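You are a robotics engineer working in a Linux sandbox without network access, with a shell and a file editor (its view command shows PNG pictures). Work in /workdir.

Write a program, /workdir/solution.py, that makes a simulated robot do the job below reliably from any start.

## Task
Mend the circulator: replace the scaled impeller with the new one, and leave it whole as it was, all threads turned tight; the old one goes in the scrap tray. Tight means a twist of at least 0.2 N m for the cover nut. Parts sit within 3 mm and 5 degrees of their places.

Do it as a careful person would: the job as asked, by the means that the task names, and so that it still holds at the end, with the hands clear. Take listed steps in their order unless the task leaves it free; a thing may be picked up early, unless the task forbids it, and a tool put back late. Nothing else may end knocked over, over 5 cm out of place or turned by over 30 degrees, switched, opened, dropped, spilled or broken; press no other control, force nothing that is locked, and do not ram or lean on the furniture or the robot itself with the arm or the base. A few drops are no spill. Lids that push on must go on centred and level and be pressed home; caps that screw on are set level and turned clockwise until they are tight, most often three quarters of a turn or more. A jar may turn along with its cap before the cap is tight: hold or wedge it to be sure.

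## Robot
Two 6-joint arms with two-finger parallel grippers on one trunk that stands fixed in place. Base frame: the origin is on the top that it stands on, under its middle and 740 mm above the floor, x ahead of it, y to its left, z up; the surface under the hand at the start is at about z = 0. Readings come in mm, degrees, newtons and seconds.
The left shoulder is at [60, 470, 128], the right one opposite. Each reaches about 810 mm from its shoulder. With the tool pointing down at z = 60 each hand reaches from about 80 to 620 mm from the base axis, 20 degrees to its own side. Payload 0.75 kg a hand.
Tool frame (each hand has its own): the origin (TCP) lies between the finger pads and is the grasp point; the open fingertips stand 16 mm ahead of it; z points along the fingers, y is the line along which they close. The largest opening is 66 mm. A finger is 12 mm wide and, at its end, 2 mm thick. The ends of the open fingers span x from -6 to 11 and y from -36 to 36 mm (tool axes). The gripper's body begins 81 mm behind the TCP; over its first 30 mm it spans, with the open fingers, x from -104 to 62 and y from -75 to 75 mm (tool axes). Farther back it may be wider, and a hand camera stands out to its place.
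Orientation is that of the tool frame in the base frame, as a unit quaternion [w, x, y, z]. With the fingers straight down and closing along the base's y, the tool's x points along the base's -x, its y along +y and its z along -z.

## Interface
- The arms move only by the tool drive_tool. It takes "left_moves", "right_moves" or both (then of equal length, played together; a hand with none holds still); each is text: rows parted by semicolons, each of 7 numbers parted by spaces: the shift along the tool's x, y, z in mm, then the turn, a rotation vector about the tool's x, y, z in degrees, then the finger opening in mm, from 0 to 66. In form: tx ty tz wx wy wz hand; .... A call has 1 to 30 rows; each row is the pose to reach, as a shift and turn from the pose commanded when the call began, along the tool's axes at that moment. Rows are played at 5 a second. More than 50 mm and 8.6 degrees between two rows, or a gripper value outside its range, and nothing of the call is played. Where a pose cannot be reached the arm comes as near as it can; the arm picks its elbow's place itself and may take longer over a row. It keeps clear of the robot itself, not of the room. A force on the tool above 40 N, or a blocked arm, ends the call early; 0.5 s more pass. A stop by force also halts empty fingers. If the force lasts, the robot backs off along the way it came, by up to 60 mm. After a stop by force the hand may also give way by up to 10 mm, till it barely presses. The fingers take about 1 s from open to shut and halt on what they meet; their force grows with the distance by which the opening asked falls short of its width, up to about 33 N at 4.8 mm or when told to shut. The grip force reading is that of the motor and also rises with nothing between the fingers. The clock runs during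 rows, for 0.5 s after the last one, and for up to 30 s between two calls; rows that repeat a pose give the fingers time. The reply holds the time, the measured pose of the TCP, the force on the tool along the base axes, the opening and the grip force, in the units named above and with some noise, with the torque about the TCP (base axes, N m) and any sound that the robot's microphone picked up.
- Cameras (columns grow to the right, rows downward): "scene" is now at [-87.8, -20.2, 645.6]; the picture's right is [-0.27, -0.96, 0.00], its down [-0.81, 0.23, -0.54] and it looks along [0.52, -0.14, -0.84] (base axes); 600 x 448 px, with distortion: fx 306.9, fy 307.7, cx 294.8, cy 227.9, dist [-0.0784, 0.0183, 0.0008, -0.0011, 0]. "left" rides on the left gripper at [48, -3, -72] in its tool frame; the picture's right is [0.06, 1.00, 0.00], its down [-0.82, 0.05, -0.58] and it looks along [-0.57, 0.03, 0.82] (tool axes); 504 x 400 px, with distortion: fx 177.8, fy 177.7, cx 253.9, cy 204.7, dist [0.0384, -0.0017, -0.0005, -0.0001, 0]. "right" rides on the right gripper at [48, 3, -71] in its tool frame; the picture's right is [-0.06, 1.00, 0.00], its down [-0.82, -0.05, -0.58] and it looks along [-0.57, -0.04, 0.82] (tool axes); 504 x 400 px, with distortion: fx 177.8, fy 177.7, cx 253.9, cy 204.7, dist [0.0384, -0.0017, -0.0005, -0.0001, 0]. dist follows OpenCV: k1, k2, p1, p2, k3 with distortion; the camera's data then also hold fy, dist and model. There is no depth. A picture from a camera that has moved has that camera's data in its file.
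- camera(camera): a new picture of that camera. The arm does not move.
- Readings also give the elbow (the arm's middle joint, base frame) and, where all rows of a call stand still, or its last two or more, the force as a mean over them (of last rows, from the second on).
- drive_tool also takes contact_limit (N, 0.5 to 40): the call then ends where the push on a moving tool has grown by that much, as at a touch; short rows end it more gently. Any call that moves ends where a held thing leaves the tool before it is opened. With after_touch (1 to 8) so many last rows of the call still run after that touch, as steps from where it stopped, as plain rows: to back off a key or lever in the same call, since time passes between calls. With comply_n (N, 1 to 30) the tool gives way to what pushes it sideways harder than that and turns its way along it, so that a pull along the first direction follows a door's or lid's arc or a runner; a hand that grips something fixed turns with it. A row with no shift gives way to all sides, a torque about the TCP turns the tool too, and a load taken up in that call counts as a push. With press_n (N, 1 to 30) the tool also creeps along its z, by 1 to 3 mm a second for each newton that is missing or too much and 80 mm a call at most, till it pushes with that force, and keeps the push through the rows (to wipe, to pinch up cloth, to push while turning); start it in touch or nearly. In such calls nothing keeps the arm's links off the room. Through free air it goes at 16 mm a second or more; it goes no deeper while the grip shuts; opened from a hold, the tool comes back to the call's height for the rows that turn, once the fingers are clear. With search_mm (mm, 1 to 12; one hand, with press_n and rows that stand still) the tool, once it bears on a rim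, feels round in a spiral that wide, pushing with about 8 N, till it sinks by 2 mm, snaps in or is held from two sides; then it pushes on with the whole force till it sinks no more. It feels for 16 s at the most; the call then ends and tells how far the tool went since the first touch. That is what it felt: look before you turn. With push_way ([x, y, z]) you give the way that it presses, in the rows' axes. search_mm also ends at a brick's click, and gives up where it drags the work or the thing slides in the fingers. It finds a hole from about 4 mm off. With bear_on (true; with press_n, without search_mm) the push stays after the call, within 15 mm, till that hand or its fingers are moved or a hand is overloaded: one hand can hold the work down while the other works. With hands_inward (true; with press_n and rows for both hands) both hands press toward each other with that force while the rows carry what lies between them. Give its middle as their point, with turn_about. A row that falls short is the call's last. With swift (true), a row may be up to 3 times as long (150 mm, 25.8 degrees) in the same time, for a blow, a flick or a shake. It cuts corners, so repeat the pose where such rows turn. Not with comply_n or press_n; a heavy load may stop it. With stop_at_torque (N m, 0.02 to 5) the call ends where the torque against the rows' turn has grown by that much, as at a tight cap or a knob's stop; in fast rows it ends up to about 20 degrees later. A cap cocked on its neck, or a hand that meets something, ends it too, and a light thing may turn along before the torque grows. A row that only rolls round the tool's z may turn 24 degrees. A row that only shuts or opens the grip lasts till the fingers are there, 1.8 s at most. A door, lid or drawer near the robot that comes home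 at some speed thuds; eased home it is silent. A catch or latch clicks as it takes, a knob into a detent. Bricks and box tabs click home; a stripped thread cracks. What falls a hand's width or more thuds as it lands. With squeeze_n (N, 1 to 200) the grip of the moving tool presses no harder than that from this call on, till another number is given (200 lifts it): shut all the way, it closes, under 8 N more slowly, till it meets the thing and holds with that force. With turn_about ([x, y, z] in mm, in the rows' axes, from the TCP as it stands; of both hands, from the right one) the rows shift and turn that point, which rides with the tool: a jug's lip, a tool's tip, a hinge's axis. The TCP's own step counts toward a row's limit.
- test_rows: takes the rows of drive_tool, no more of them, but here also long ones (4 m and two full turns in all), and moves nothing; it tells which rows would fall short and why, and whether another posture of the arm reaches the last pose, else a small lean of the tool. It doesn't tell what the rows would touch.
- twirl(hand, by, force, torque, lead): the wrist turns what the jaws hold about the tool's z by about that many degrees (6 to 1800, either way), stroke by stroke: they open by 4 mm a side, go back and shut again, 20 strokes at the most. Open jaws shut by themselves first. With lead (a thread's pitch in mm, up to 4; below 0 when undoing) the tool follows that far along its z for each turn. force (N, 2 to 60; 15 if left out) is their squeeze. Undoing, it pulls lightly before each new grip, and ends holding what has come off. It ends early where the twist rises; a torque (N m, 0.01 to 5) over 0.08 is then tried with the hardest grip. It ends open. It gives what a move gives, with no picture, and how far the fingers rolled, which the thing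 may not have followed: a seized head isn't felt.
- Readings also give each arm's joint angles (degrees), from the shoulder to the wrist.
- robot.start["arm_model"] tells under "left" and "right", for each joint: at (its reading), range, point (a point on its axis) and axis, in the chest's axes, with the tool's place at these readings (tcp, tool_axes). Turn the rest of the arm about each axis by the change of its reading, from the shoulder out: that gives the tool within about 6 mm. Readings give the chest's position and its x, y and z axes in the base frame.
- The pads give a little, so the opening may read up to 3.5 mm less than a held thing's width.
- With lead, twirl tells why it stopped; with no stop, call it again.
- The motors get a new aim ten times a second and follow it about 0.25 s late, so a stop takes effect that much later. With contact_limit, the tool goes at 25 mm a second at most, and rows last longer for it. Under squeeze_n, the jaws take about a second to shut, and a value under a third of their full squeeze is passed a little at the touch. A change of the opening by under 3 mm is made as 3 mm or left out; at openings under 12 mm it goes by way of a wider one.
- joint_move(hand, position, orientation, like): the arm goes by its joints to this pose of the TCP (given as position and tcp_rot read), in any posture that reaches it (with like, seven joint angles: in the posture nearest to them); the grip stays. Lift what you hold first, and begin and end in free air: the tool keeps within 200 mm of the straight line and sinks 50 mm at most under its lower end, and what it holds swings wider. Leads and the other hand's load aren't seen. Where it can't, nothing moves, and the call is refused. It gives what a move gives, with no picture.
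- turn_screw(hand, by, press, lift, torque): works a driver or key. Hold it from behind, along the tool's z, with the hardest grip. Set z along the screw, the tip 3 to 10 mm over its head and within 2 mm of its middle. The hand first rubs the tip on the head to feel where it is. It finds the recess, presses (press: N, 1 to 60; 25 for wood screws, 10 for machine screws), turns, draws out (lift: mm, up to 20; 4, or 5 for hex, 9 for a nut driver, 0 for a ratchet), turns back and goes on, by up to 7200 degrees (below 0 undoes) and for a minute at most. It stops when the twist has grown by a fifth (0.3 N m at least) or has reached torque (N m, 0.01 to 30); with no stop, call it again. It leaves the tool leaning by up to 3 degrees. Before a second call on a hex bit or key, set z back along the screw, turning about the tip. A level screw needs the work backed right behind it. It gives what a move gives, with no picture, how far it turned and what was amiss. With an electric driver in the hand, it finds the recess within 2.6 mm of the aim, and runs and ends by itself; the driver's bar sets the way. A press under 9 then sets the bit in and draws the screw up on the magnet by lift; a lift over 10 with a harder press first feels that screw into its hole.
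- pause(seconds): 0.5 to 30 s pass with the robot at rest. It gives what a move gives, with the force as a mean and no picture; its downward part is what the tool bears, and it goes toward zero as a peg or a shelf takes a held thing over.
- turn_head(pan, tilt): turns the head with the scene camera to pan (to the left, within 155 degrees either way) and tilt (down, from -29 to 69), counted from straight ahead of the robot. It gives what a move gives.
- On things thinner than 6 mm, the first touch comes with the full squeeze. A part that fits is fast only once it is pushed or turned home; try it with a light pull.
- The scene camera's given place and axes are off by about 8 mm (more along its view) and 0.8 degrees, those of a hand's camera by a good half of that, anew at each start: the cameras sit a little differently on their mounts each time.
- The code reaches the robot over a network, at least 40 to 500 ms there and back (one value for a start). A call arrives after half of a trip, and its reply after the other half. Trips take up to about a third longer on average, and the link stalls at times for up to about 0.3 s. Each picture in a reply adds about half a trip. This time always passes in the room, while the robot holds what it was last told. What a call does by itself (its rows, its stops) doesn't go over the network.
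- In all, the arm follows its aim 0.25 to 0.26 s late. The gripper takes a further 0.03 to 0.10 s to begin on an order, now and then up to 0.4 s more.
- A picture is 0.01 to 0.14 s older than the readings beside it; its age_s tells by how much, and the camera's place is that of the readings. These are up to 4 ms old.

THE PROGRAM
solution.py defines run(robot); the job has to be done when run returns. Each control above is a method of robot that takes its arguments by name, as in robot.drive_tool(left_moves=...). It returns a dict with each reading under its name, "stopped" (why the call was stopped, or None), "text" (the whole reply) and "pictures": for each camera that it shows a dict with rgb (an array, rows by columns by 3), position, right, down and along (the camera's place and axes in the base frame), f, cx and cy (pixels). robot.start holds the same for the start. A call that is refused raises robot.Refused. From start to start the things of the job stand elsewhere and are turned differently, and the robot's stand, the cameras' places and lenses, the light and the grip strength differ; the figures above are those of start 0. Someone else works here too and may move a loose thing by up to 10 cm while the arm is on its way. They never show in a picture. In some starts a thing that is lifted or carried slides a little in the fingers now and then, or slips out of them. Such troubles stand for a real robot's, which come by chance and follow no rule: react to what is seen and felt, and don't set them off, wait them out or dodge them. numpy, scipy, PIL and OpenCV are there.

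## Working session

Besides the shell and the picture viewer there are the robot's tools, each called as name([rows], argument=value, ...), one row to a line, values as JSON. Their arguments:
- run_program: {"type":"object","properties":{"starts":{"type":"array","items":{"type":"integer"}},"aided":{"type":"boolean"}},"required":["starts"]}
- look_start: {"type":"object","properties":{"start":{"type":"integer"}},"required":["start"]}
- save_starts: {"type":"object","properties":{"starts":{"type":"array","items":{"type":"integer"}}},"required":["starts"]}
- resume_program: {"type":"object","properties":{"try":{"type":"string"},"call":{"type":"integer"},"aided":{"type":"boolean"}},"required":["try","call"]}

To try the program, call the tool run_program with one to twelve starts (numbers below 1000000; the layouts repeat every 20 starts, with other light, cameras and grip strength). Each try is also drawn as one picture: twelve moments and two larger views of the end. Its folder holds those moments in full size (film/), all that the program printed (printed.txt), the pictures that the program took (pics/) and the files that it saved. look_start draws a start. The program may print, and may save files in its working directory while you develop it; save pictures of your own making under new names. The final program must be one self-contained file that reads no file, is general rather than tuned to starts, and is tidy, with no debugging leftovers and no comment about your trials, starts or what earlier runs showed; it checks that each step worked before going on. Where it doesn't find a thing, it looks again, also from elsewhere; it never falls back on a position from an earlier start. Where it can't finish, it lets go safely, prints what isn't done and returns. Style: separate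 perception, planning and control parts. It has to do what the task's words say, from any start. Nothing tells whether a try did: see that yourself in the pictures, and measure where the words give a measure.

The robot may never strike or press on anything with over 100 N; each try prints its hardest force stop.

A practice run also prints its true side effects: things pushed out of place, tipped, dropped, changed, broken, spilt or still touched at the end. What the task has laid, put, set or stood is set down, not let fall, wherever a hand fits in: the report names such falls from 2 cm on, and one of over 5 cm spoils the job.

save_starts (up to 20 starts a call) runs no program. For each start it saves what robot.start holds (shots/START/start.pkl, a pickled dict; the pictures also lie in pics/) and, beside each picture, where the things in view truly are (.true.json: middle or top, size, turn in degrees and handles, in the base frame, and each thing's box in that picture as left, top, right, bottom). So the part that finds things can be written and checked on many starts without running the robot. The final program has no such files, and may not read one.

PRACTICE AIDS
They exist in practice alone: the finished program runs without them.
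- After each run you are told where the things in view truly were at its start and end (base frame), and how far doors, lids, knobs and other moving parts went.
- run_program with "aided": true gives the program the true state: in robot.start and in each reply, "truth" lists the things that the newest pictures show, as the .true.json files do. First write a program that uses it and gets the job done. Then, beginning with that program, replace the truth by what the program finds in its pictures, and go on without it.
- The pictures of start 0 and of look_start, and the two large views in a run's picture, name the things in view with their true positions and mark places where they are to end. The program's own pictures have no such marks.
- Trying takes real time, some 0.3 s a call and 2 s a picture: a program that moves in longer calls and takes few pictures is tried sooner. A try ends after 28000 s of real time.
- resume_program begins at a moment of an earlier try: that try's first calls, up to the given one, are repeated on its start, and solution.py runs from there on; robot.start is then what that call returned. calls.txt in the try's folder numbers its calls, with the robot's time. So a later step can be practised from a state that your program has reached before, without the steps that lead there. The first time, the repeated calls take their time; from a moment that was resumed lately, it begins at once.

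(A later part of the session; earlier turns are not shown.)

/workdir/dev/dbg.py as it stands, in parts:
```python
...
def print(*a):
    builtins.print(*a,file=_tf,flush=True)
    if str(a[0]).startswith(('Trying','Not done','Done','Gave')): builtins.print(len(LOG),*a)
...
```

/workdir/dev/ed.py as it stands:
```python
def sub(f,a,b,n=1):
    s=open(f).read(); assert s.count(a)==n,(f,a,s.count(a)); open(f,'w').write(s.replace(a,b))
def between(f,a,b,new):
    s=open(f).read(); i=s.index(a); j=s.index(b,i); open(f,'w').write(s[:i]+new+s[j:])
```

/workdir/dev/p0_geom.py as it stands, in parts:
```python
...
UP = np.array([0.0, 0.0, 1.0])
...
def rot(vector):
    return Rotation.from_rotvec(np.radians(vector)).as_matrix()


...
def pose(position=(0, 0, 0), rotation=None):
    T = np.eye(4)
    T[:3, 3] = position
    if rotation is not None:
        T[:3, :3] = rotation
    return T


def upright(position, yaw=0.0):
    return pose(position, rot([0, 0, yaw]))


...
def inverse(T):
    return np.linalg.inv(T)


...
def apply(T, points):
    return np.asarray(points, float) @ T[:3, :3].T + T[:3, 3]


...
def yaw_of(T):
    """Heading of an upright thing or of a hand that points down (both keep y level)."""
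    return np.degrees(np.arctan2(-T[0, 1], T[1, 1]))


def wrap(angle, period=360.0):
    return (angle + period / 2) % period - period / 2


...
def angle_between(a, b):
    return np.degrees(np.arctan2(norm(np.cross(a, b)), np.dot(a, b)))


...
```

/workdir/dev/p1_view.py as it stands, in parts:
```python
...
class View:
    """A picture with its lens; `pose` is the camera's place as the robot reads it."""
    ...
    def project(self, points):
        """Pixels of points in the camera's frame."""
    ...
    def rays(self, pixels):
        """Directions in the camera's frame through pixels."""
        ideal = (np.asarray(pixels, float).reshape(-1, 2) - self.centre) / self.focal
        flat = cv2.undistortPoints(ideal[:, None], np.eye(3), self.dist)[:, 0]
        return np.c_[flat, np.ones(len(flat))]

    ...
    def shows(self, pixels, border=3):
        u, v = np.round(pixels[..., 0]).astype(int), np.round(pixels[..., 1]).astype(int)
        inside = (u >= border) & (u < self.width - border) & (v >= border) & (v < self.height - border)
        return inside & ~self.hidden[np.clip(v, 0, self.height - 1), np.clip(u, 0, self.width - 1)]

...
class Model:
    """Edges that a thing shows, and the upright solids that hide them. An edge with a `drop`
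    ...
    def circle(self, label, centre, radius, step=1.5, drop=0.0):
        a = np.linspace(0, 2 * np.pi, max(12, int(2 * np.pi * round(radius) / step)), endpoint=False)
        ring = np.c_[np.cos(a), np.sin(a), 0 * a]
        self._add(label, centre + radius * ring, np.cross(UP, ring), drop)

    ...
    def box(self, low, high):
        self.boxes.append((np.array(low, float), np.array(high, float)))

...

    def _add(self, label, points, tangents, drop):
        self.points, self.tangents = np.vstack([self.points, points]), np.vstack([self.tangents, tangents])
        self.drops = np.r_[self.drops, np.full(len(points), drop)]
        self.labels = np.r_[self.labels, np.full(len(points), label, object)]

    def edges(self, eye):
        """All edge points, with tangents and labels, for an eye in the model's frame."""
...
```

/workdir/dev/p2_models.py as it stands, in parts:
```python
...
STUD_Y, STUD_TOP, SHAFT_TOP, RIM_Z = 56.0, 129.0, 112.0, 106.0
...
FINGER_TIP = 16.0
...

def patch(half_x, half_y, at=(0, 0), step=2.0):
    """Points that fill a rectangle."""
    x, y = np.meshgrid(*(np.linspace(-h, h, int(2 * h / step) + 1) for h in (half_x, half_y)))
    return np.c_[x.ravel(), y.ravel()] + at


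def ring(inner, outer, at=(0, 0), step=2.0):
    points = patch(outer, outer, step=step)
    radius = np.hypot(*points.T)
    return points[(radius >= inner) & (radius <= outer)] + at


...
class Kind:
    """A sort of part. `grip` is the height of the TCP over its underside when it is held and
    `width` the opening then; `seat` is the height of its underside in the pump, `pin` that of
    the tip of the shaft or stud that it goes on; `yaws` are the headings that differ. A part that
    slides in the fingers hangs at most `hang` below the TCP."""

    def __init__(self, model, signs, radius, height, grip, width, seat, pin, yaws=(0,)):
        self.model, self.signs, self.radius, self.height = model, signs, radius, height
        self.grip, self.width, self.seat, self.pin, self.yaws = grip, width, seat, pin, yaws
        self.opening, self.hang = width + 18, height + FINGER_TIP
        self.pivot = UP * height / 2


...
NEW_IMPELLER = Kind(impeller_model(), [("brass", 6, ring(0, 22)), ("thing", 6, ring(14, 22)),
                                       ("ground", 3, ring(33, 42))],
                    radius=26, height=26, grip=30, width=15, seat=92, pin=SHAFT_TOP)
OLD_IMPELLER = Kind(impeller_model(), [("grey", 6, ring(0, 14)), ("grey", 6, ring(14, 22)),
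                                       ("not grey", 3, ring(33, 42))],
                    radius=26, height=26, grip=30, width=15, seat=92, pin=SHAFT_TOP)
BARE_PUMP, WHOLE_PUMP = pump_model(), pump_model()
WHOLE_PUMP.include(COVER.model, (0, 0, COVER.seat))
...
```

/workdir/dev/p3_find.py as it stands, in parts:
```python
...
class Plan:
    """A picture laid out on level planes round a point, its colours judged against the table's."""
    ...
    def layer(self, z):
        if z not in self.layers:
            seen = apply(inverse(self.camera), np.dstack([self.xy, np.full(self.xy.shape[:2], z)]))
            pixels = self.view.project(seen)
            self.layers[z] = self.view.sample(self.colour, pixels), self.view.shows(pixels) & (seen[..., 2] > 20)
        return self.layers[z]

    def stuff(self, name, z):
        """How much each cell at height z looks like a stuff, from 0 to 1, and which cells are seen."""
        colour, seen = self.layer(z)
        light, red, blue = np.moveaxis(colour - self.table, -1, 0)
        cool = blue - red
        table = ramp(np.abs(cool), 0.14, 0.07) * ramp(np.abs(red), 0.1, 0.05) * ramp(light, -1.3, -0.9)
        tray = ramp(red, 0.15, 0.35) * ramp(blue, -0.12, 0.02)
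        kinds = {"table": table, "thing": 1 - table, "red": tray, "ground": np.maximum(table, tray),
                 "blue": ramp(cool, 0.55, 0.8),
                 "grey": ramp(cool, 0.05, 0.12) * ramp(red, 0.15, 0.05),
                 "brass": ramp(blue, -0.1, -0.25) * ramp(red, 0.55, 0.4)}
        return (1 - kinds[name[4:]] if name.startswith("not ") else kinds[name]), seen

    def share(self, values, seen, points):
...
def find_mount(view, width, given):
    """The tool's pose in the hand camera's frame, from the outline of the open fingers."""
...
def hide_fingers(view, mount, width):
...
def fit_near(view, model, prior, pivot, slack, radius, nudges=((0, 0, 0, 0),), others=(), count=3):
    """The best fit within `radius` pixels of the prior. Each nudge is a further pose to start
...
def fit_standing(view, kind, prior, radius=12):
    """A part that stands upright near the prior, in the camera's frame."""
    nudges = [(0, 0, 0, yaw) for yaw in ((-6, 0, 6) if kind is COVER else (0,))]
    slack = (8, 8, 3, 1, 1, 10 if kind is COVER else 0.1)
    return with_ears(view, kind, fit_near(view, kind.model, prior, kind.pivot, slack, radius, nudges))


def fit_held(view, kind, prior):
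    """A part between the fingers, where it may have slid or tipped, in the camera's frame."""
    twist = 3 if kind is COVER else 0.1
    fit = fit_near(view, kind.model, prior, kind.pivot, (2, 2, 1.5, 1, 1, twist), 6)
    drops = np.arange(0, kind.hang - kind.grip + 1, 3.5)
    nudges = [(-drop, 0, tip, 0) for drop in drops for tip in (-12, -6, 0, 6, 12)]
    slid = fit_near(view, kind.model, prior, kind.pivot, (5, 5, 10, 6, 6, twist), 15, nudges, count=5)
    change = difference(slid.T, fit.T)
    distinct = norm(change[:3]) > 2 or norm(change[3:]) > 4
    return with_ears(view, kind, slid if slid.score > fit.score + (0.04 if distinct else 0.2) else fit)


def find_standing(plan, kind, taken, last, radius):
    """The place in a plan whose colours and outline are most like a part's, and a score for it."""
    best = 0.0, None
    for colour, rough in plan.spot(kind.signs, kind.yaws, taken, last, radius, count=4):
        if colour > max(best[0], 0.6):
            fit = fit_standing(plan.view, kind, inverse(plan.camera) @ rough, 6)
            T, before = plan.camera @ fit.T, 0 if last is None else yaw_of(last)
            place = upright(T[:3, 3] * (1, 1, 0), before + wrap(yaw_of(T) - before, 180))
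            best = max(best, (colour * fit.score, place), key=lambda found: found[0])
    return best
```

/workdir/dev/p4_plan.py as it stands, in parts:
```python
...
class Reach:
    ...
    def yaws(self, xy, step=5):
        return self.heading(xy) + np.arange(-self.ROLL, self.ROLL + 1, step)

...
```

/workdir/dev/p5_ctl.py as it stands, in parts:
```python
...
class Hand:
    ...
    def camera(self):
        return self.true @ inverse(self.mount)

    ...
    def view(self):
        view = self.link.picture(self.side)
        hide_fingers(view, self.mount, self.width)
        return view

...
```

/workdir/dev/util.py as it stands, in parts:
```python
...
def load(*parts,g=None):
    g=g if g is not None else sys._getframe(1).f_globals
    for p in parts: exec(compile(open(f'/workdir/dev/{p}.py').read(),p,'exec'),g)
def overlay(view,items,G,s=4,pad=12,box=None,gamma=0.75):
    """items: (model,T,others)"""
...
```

```bash
cd /workdir/dev && mkdir -p ../dev_bak4 && cp p[0-9]_*.py ../dev_bak4/ && python3 - <<'P'
from ed import *
# ---- models
sub('p1_view.py','    def _add(self,','''    def tip(self, angle, height):
        """Tips a model without solids about its y axis and raises it; its outline is that seen from above."""
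        R = rot([0, angle, 0])
        points, tangents, _ = self.edges(1e4 * UP @ R)
        self.points, self.tangents, self.drops = points @ R.T + UP * height, tangents @ R.T, 0 * self.drops

    def _add(self,''')
sub('p2_models.py','def patch(','''def upturned_model():
    """An impeller that rests on its hub and vanes: its underside faces up and towards +x."""
    model = Model()
    model.circle("disc", (0, 0, 0), 26, 2, drop=3)
    model.circle("bore", (0, 0, 0), 3.6, 1)
    model.tip(48, 23.5)
    return model


def patch(''')
sub('p2_models.py','''    slides in the fingers hangs at most `hang` below the TCP."""

    def __init__(self, model, signs, radius, height, grip, width, seat, pin, yaws=(0,)):
''','''    slides in the fingers hangs at most `hang` below the TCP. An impeller that has fallen on its
    head is a sort of its own."""

    def __init__(self, model, signs, radius, height, grip, width, seat, pin, yaws=(0,), upturned=False):
''')
sub('p2_models.py','''        self.opening, self.hang = width + 18, height + FINGER_TIP
        self.pivot = UP * height / 2
''','''        self.opening, self.hang = min(width + 18, 66), height + FINGER_TIP
        self.pivot, self.upturned = UP * height / 2, upturned
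''')
sub('p2_models.py','BARE_PUMP, WHOLE_PUMP =','''UPTURNED = {kind: Kind(upturned_model(), [(stuff, 22, ring(0, 14)), ("ground", 22, ring(36, 44))], radius=27,
                       height=43, grip=26, width=51, seat=92, pin=SHAFT_TOP, upturned=True)
            for kind, stuff in ((NEW_IMPELLER, "brass"), (OLD_IMPELLER, "grey"))}
BARE_PUMP, WHOLE_PUMP =''')
# ---- finding
sub('p3_find.py','''    """A part that stands upright near the prior, in the camera's frame."""
''','''    """A part that rests on a level surface near the prior, in the camera's frame."""
    if kind.upturned:
        fits = [fit_near(view, kind.model, prior @ upright((0, 0, 0), yaw), kind.pivot, (8, 8, 1, 1, 2, 20), radius,
                         count=1) for yaw in range(0, 360, 30)]
        return max(fits, key=lambda fit: fit.score)
''')
sub('p3_find.py','''            place = upright(T[:3, 3] * (1, 1, 0), before + wrap(yaw_of(T) - before, 180))
''','''            place = upright(T[:3, 3] * (1, 1, 0), before + wrap(yaw_of(T) - before, 360 if kind.upturned else 180))
''')
sub('p3_find.py','def fit_held(','''def fit_perched(view, kind, seat):
    """An impeller that has fallen onto the pump's rim or shaft, in the camera's frame."""
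    nudges = [(rise, x, y, 0) for rise in (-4, 4) for x, y in ((0, 0), (14, 0), (-14, 0), (0, 14), (0, -14))]
    prior = seat @ pose(UP * (RIM_Z + 2 - kind.seat))
    return fit_near(view, kind.model, prior, kind.pivot, (40, 40, 6, 10, 10, 0.1), 50, nudges, count=8)


def fit_held(''')
P
cat > r7.py <<'P'
from util import *
load('p0_geom','p1_view','p2_models','p3_find','p4_plan','p5_ctl','p6_job')
def pic(path):
    j=json.load(open(path+'.json')); j['rgb']=cv2.imread(path+'.png')[:,:,::-1]; return j
ims=[]
for d,names,xy in (('019_start73610',('258_scene','272_right','275_right','285_right'),(41,-114)),('018_start52919',('271_right','288_right'),(110,-40))):
  for n in names:
    v=View(pic(f'/workdir/runs/{d}/pics/'+n)); plan=Plan(v,v.pose,xy,(210,210))
    for kind in (OLD_IMPELLER,UPTURNED[OLD_IMPELLER]):
        t=time.time(); s,T=find_standing(plan,kind,[],upright((*xy,0)),60)
        if T is None: print(n,kind.upturned,None); continue
        f=fit_standing(v,kind,inverse(v.pose)@T,20); W=v.pose@f.T
        print(n,kind.upturned,round(s,2),T[:3,3],round(yaw_of(T)),'| refit',round(f.score,2),W[:3,3],round(yaw_of(W)),round(angle_between(W[:3,2],UP)),round(time.time()-t,1))
        if n!='258_scene': ims.append(cv2.resize(overlay(v,[(kind.model,f.T,())],globals(),s=-300,pad=8),(240,240)))
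while len(ims)%5: ims.append(ims[0]*0)
cv2.imwrite('/workdir/tmp/m.png',np.vstack([np.hstack(ims[i:i+5]) for i in range(0,len(ims),5)]))
P
python3 r7.py
```

```text
258_scene False 0.51 [  36.17 -103.7    -0.  ] 0 | refit 0.52 [  36.22 -103.68   -0.25] 0 0 0.1
258_scene True 0.68 [  31.4  -100.61    0.  ] 162 | refit 0.69 [  31.3  -100.65    0.02] 164 0 0.6
272_right False 0.46 [  39.21 -113.71    0.  ] 0 | refit 0.45 [  39.22 -113.79    0.38] 0 0 0.1
272_right True 0.57 [  34.58 -111.04    0.  ] 130 | refit 0.59 [  34.98 -110.81   -0.05] -170 1 0.7
275_right False 0.3 [  37.94 -125.28   -0.  ] 0 | refit 0.35 [  37.94 -125.28   -0.44] 0 0 0.1
275_right True 0.43 [  38.16 -116.88    0.  ] 152 | refit 0.52 [  35.06 -112.38   -0.08] 156 0 1.2
285_right False 0.5 [  45.39 -122.62    0.  ] 0 | refit 0.49 [  45.23 -122.65    1.  ] 0 0 0.1
285_right True 0.61 [  38.83 -114.44    0.  ] -159 | refit 0.61 [  38.68 -114.58    0.11] -164 0 0.9
271_right False 0.71 [ 99.89 -75.86   0.  ] 0 | refit 0.71 [ 99.91 -75.85   0.69] 0 0 0.1
271_right True 0.54 [ 98.86 -68.21  -0.  ] 93 | refit 0.54 [ 98.85 -68.11  -0.04] 94 0 1.0
288_right False 0.64 [134.77 -10.51   0.  ] 0 | refit 0.67 [134.77 -10.48   1.85] 0 0 0.1
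288_right True 0.4 [128.2   -3.76  -0.  ] 118 | refit 0.48 [135.52  -1.41  -0.16] -122 1 1.2
```

View /workdir/tmp/m.png

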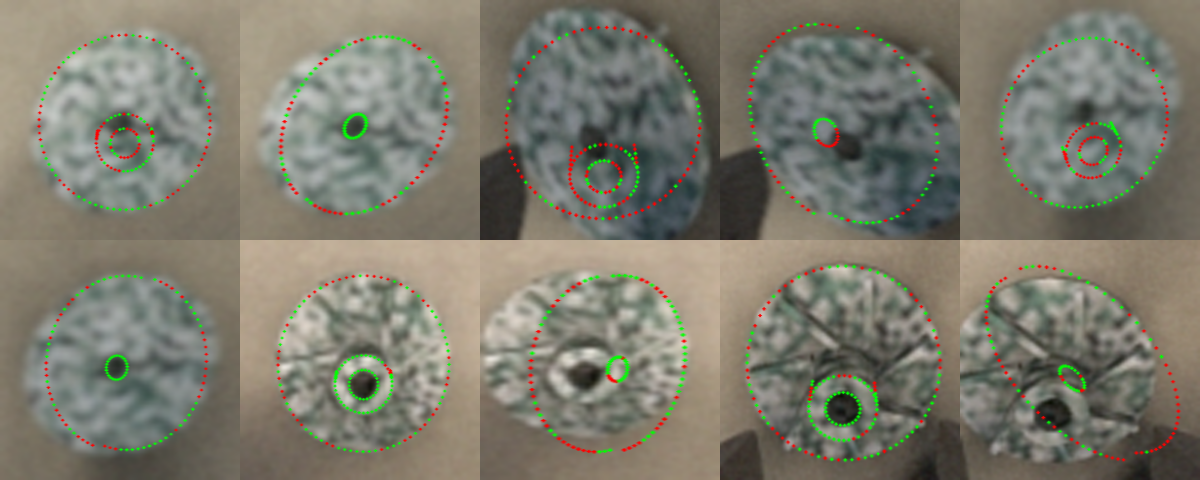

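```bash
cd /workdir/dev && cp ../dev_bak4/p1_view.py ../dev_bak4/p2_models.py ../dev_bak4/p3_find.py . && python3 - <<'P'
from ed import *
sub('p2_models.py','''    slides in the fingers hangs at most `hang` below the TCP."""
''','''    slides in the fingers hangs at most `hang` below the TCP."""
''')
sub('p2_models.py','self.opening, self.hang = width + 18, height','self.opening, self.hang = min(width + 18, 66), height')
sub('p2_models.py','def patch(','''def impeller_hull():
    """The rims of an impeller's disc, vanes and hub."""
    model = Model()
    for radius, z in ((26, 0), (26, 3), (22.5, 11), (8, 26)):
        model.circle("hull", (0, 0, z), radius, 4)
    return model.points


def resting_hulls(tilts, headings):
    """An impeller's hull as it rests in each of these ways, with its disc's middle over the origin."""
    hulls = [(impeller_hull() - 1.5 * UP) @ rot([0, -tilt, 0]).T for tilt in tilts]
    hulls = [hull - UP * hull[:, 2].min() for hull in hulls]
    return np.array([[hull @ rot([0, 0, heading]).T for heading in headings] for hull in hulls])


def patch(''')
sub('p2_models.py','BARE_PUMP, WHOLE_PUMP =','''# An impeller that has tipped over is held across its disc. Its frame stands under the disc's middle,
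# and a turn about y brings it upright.
TIPPED = Kind(Model(), [], radius=30, height=52, grip=27, width=51, seat=92, pin=SHAFT_TOP, yaws=range(0, 360, 4))
TIPPED_HULLS = resting_hulls((0, 90, 115, 132, 180), TIPPED.yaws)
BARE_PUMP, WHOLE_PUMP =''')
sub('p3_find.py','''    def stuff(self, name, z):
        """How much each cell at height z looks like a stuff, from 0 to 1, and which cells are seen."""
        colour, seen = self.layer(z)
''','''    def likeness(self, name, colour):
        """How much colours look like a stuff, from 0 to 1."""
''')
sub('p3_find.py','''        return (1 - kinds[name[4:]] if name.startswith("not ") else kinds[name]), seen
''','''        return 1 - kinds[name[4:]] if name.startswith("not ") else kinds[name]

    def stuff(self, name, z):
        """Each cell's likeness to a stuff at height z, and which cells are seen."""
        colour, seen = self.layer(z)
        return self.likeness(name, colour), seen

    def silhouette(self, name, point):
        """The pixels of the patch of a stuff that shows at a point."""
        mask = ((self.likeness(name, self.colour) > 0.5) & ~self.view.hidden).astype(np.uint8)
        for operation in (cv2.MORPH_CLOSE, cv2.MORPH_OPEN):
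            mask = cv2.morphologyEx(mask, operation, np.ones((3, 3), np.uint8))
        labels = cv2.connectedComponents(mask)[1]
        pixels = self.view.project(apply(inverse(self.camera), point + np.pad(ring(0, 16), ((0, 0), (0, 1)))))
        u, v = np.round(pixels[self.view.shows(pixels)]).astype(int).T
        votes = np.bincount(labels[v, u], minlength=2)[1:]
        return np.argwhere((labels == votes.argmax() + 1) & votes.any())[:, ::-1]
''')
sub('p3_find.py','def find_standing(','''def fit_tipped(plan, stuff, near):
    """How well the silhouette near a pose fits an impeller that has tipped over, and its pose then.
    One that stands upright scores nothing."""
    pixels, back = plan.silhouette(stuff, near[:3, 3] + UP * 20), inverse(plan.camera)
    if len(pixels) < 30:
        return 0.0, near
    ways = np.array([rot([0, 0, angle])[:2, 0] for angle in range(0, 360, 12)])
    extents, terms, at = (pixels @ ways.T).max(0), np.c_[ways, np.ones(len(ways))], near[:3, 3]
    size = extents.mean()
    for _ in range(3):
        gaps = extents - (plan.view.project(apply(back, TIPPED_HULLS + at)) @ ways.T).max(2)
        shifts = gaps @ np.linalg.pinv(terms).T
        misfit = np.abs(gaps - shifts @ terms.T).mean(-1) + 0.2 * np.abs(shifts[..., 2])
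        tilt, heading = np.unravel_index(misfit.argmin(), misfit.shape)
        middle = plan.view.project(apply(back, at + UP * 20)) + shifts[tilt, heading, :2]
        eye, ray = plan.camera[:3, 3], plan.camera[:3, :3] @ plan.view.rays(middle)[0]
        at = eye + ray * (at[2] + 20 - eye[2]) / ray[2] - UP * 20
    print('misfit',misfit.min(1)/size,misfit.argmin(1)*4,shifts[tilt,heading,2],size) #DBG
    return (1 - 10 * misfit.min() / size if tilt else 0.0), upright(at, TIPPED.yaws[heading])


def find_standing(''')
P
cat > r7.py <<'P'
from util import *
load('p0_geom','p1_view','p2_models','p3_find','p4_plan','p5_ctl','p6_job')
def pic(path):
    j=json.load(open(path+'.json')); j['rgb']=cv2.imread(path+'.png')[:,:,::-1]; return j
given=inverse(pose([48,3,-71],Rotation.from_matrix(np.array([[-0.06,1,0],[-.82,-.05,-.58],[-.57,-.04,.82]]).T).as_matrix()))
ims=[]
for d,names,xy in (('019_start73610',('258_scene','272_right','275_right','285_right'),(38,-112)),('018_start52919',('271_right','288_right'),(100,-75))):
  m=find_mount(View(pic(f'/workdir/runs/{d}/pics/007_right')),66,given)
  for n in names:
    if n=='288_right': xy=(135,-10)
    v=View(pic(f'/workdir/runs/{d}/pics/'+n)); cam=v.pose
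    if 'right' in n: cam=v.pose@given@inverse(m.T); hide_fingers(v,m.T,66 if n=='285_right' else 33)
    plan=Plan(v,cam,xy,(210,210))
    t=time.time(); s,T=fit_tipped(plan,'grey',upright((*xy,0))); print(n,round(s,2),T[:3,3],yaw_of(T),round(time.time()-t,2))
    px=plan.silhouette('grey',T[:3,3]+UP*20); c=px.mean(0).astype(int); r=int(np.ptp(px,axis=0).max()*.75)
    im=v.rgb[:,:,::-1].copy(); box=(c[0]-r,c[1]-r,c[0]+r,c[1]+r); k=300/(2*r)
    im=cv2.resize(im[box[1]:box[3],box[0]:box[2]],(300,300),interpolation=cv2.INTER_CUBIC)
    H=v.project(apply(inverse(cam),TIPPED_HULLS[3 if s else 0,int(round(yaw_of(T)%360/4))%90]+T[:3,3]))
    for P_,col in ((px,(0,0,255)),(H,(0,255,0))): cv2.polylines(im,[cv2.convexHull(((P_-box[:2]+.5)*k).astype(np.int32))],True,col,1,cv2.LINE_AA)
    ims.append(im)
cv2.imwrite('/workdir/tmp/m.png',np.vstack([np.hstack(ims[i:i+3]) for i in range(0,len(ims),3)]))
P
python3 r7.py
```

```text
misfit [0.04 0.13 0.07 0.02 0.04] [168 348 172 172 160] 0.5208661001226579 13.813937888525219
258_scene 0.76 [  31.53 -100.73    0.  ] 172.0 0.07
misfit [0.05 0.12 0.08 0.03 0.05] [  4 352 168 168  40] 1.351754260495673 22.47769572903689
272_right 0.72 [  32.21 -116.99   -0.  ] 168.0 0.06
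misfit [0.12 0.08 0.03 0.04 0.14] [140 208  36 180 268] 0.6627498291625393 38.39315776799299
275_right 0.65 [  41.14 -112.4     0.  ] 36.0 0.06
misfit [0.23 0.16 0.16 0.17 0.22] [168  28  32  44 168] 9.982924767459373 27.474228237547642
285_right -0.58 [  46.13 -125.27    0.  ] 28.0 0.06
misfit [0.02 0.14 0.11 0.06 0.02] [204  32 232 196 348] 0.6468554938638124 20.961026779283618
271_right 0.0 [ 98.45 -77.17   0.  ] -156.00000000000003 0.04
misfit [0.22 0.15 0.15 0.16 0.22] [ 68 216 200 196 204] 17.85179853709256 48.72914549421112
288_right -0.45 [134.38 -18.29   0.  ] -144.0 0.04
```

View /workdir/tmp/m.png

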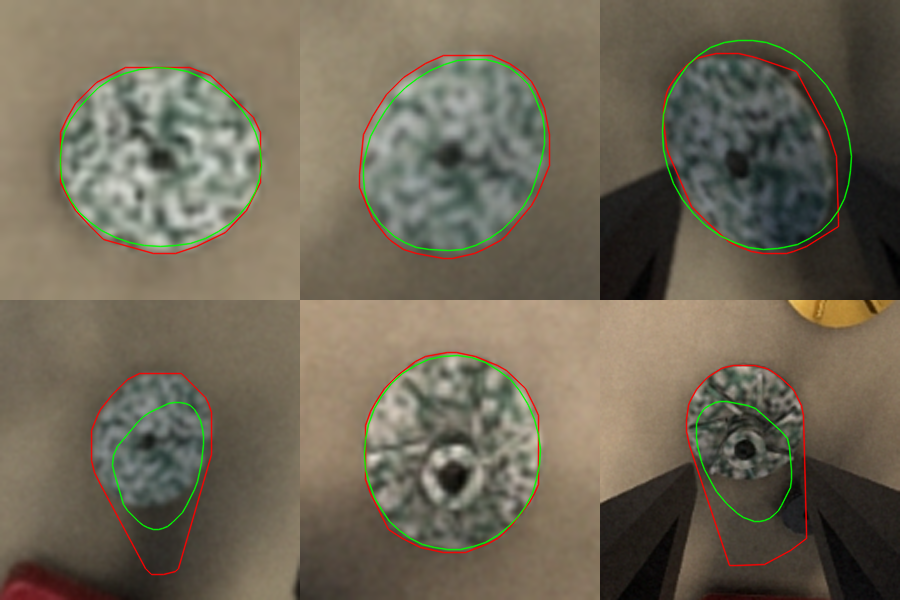

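```bash
cd /workdir && cmp solution.py dev/solution_v2.py && echo same && wc -l solution.py dev/p*.py && ls dev dev_bak4 && ls runs | tail -30
```

```text
same
  1725 solution.py
    94 dev/p0_geom.py
   244 dev/p1_view.py
   172 dev/p2_models.py
   251 dev/p3_find.py
   250 dev/p4_plan.py
   212 dev/p5_ctl.py
   567 dev/p6_job.py
    14 dev/pl.py
  3529 total
dev:
ba0.py
ba1.py
base.py
c1.py
c2.py
c3.py
d2.py
d3.py
d4.py
dbg.py
dims.py
drop.py
e1.py
e2.py
e3.py
e4.py
e5.py
e6.py
ed.py
final.sh
g1.py
joint.py
lg.py
mk.sh
mont.py
moves.py
n1.py
n2.py
n3.py
old_ctl.py
p0_geom.py
p1_view.py
p2_models.py
p3_find.py
p4_plan.py
p5_ctl.py
p6_job.py
pl.py
r1.py
r2.py
r3.py
r4.py
r5.py
r6.py
r7.py
slides.py
solution_v1.py
solution_v2.py
t1.py
t10.py
t11.py
t2.py
t3.py
t4.py
t5.py
t6.py
t7.py
t8.py
t9.py
tw.py
tw2.py
util.py
v1.py
v2.py
v3.py
v4.py
v5.py
zoom.py

dev_bak4:
p0_geom.py
p1_view.py
p2_models.py
p3_find.py
p4_plan.py
p5_ctl.py
p6_job.py
015_start41711
015_start41818
015_start41906
016_start52001
016_start52103
016_start52205
016_start52308
016_start52410
016_start52512
016_start52614
016_start52716
016_start52817
016_start52919
018_start52919
019_start73019
019_start73100
019_start73202
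019_start73304
019_start73406
019_start73508
019_start73610
019_start73712
019_start73814
019_start73916
020_start73019
021_start73019
022_start73019
023_start73019
024_start73019
025_start73019
```

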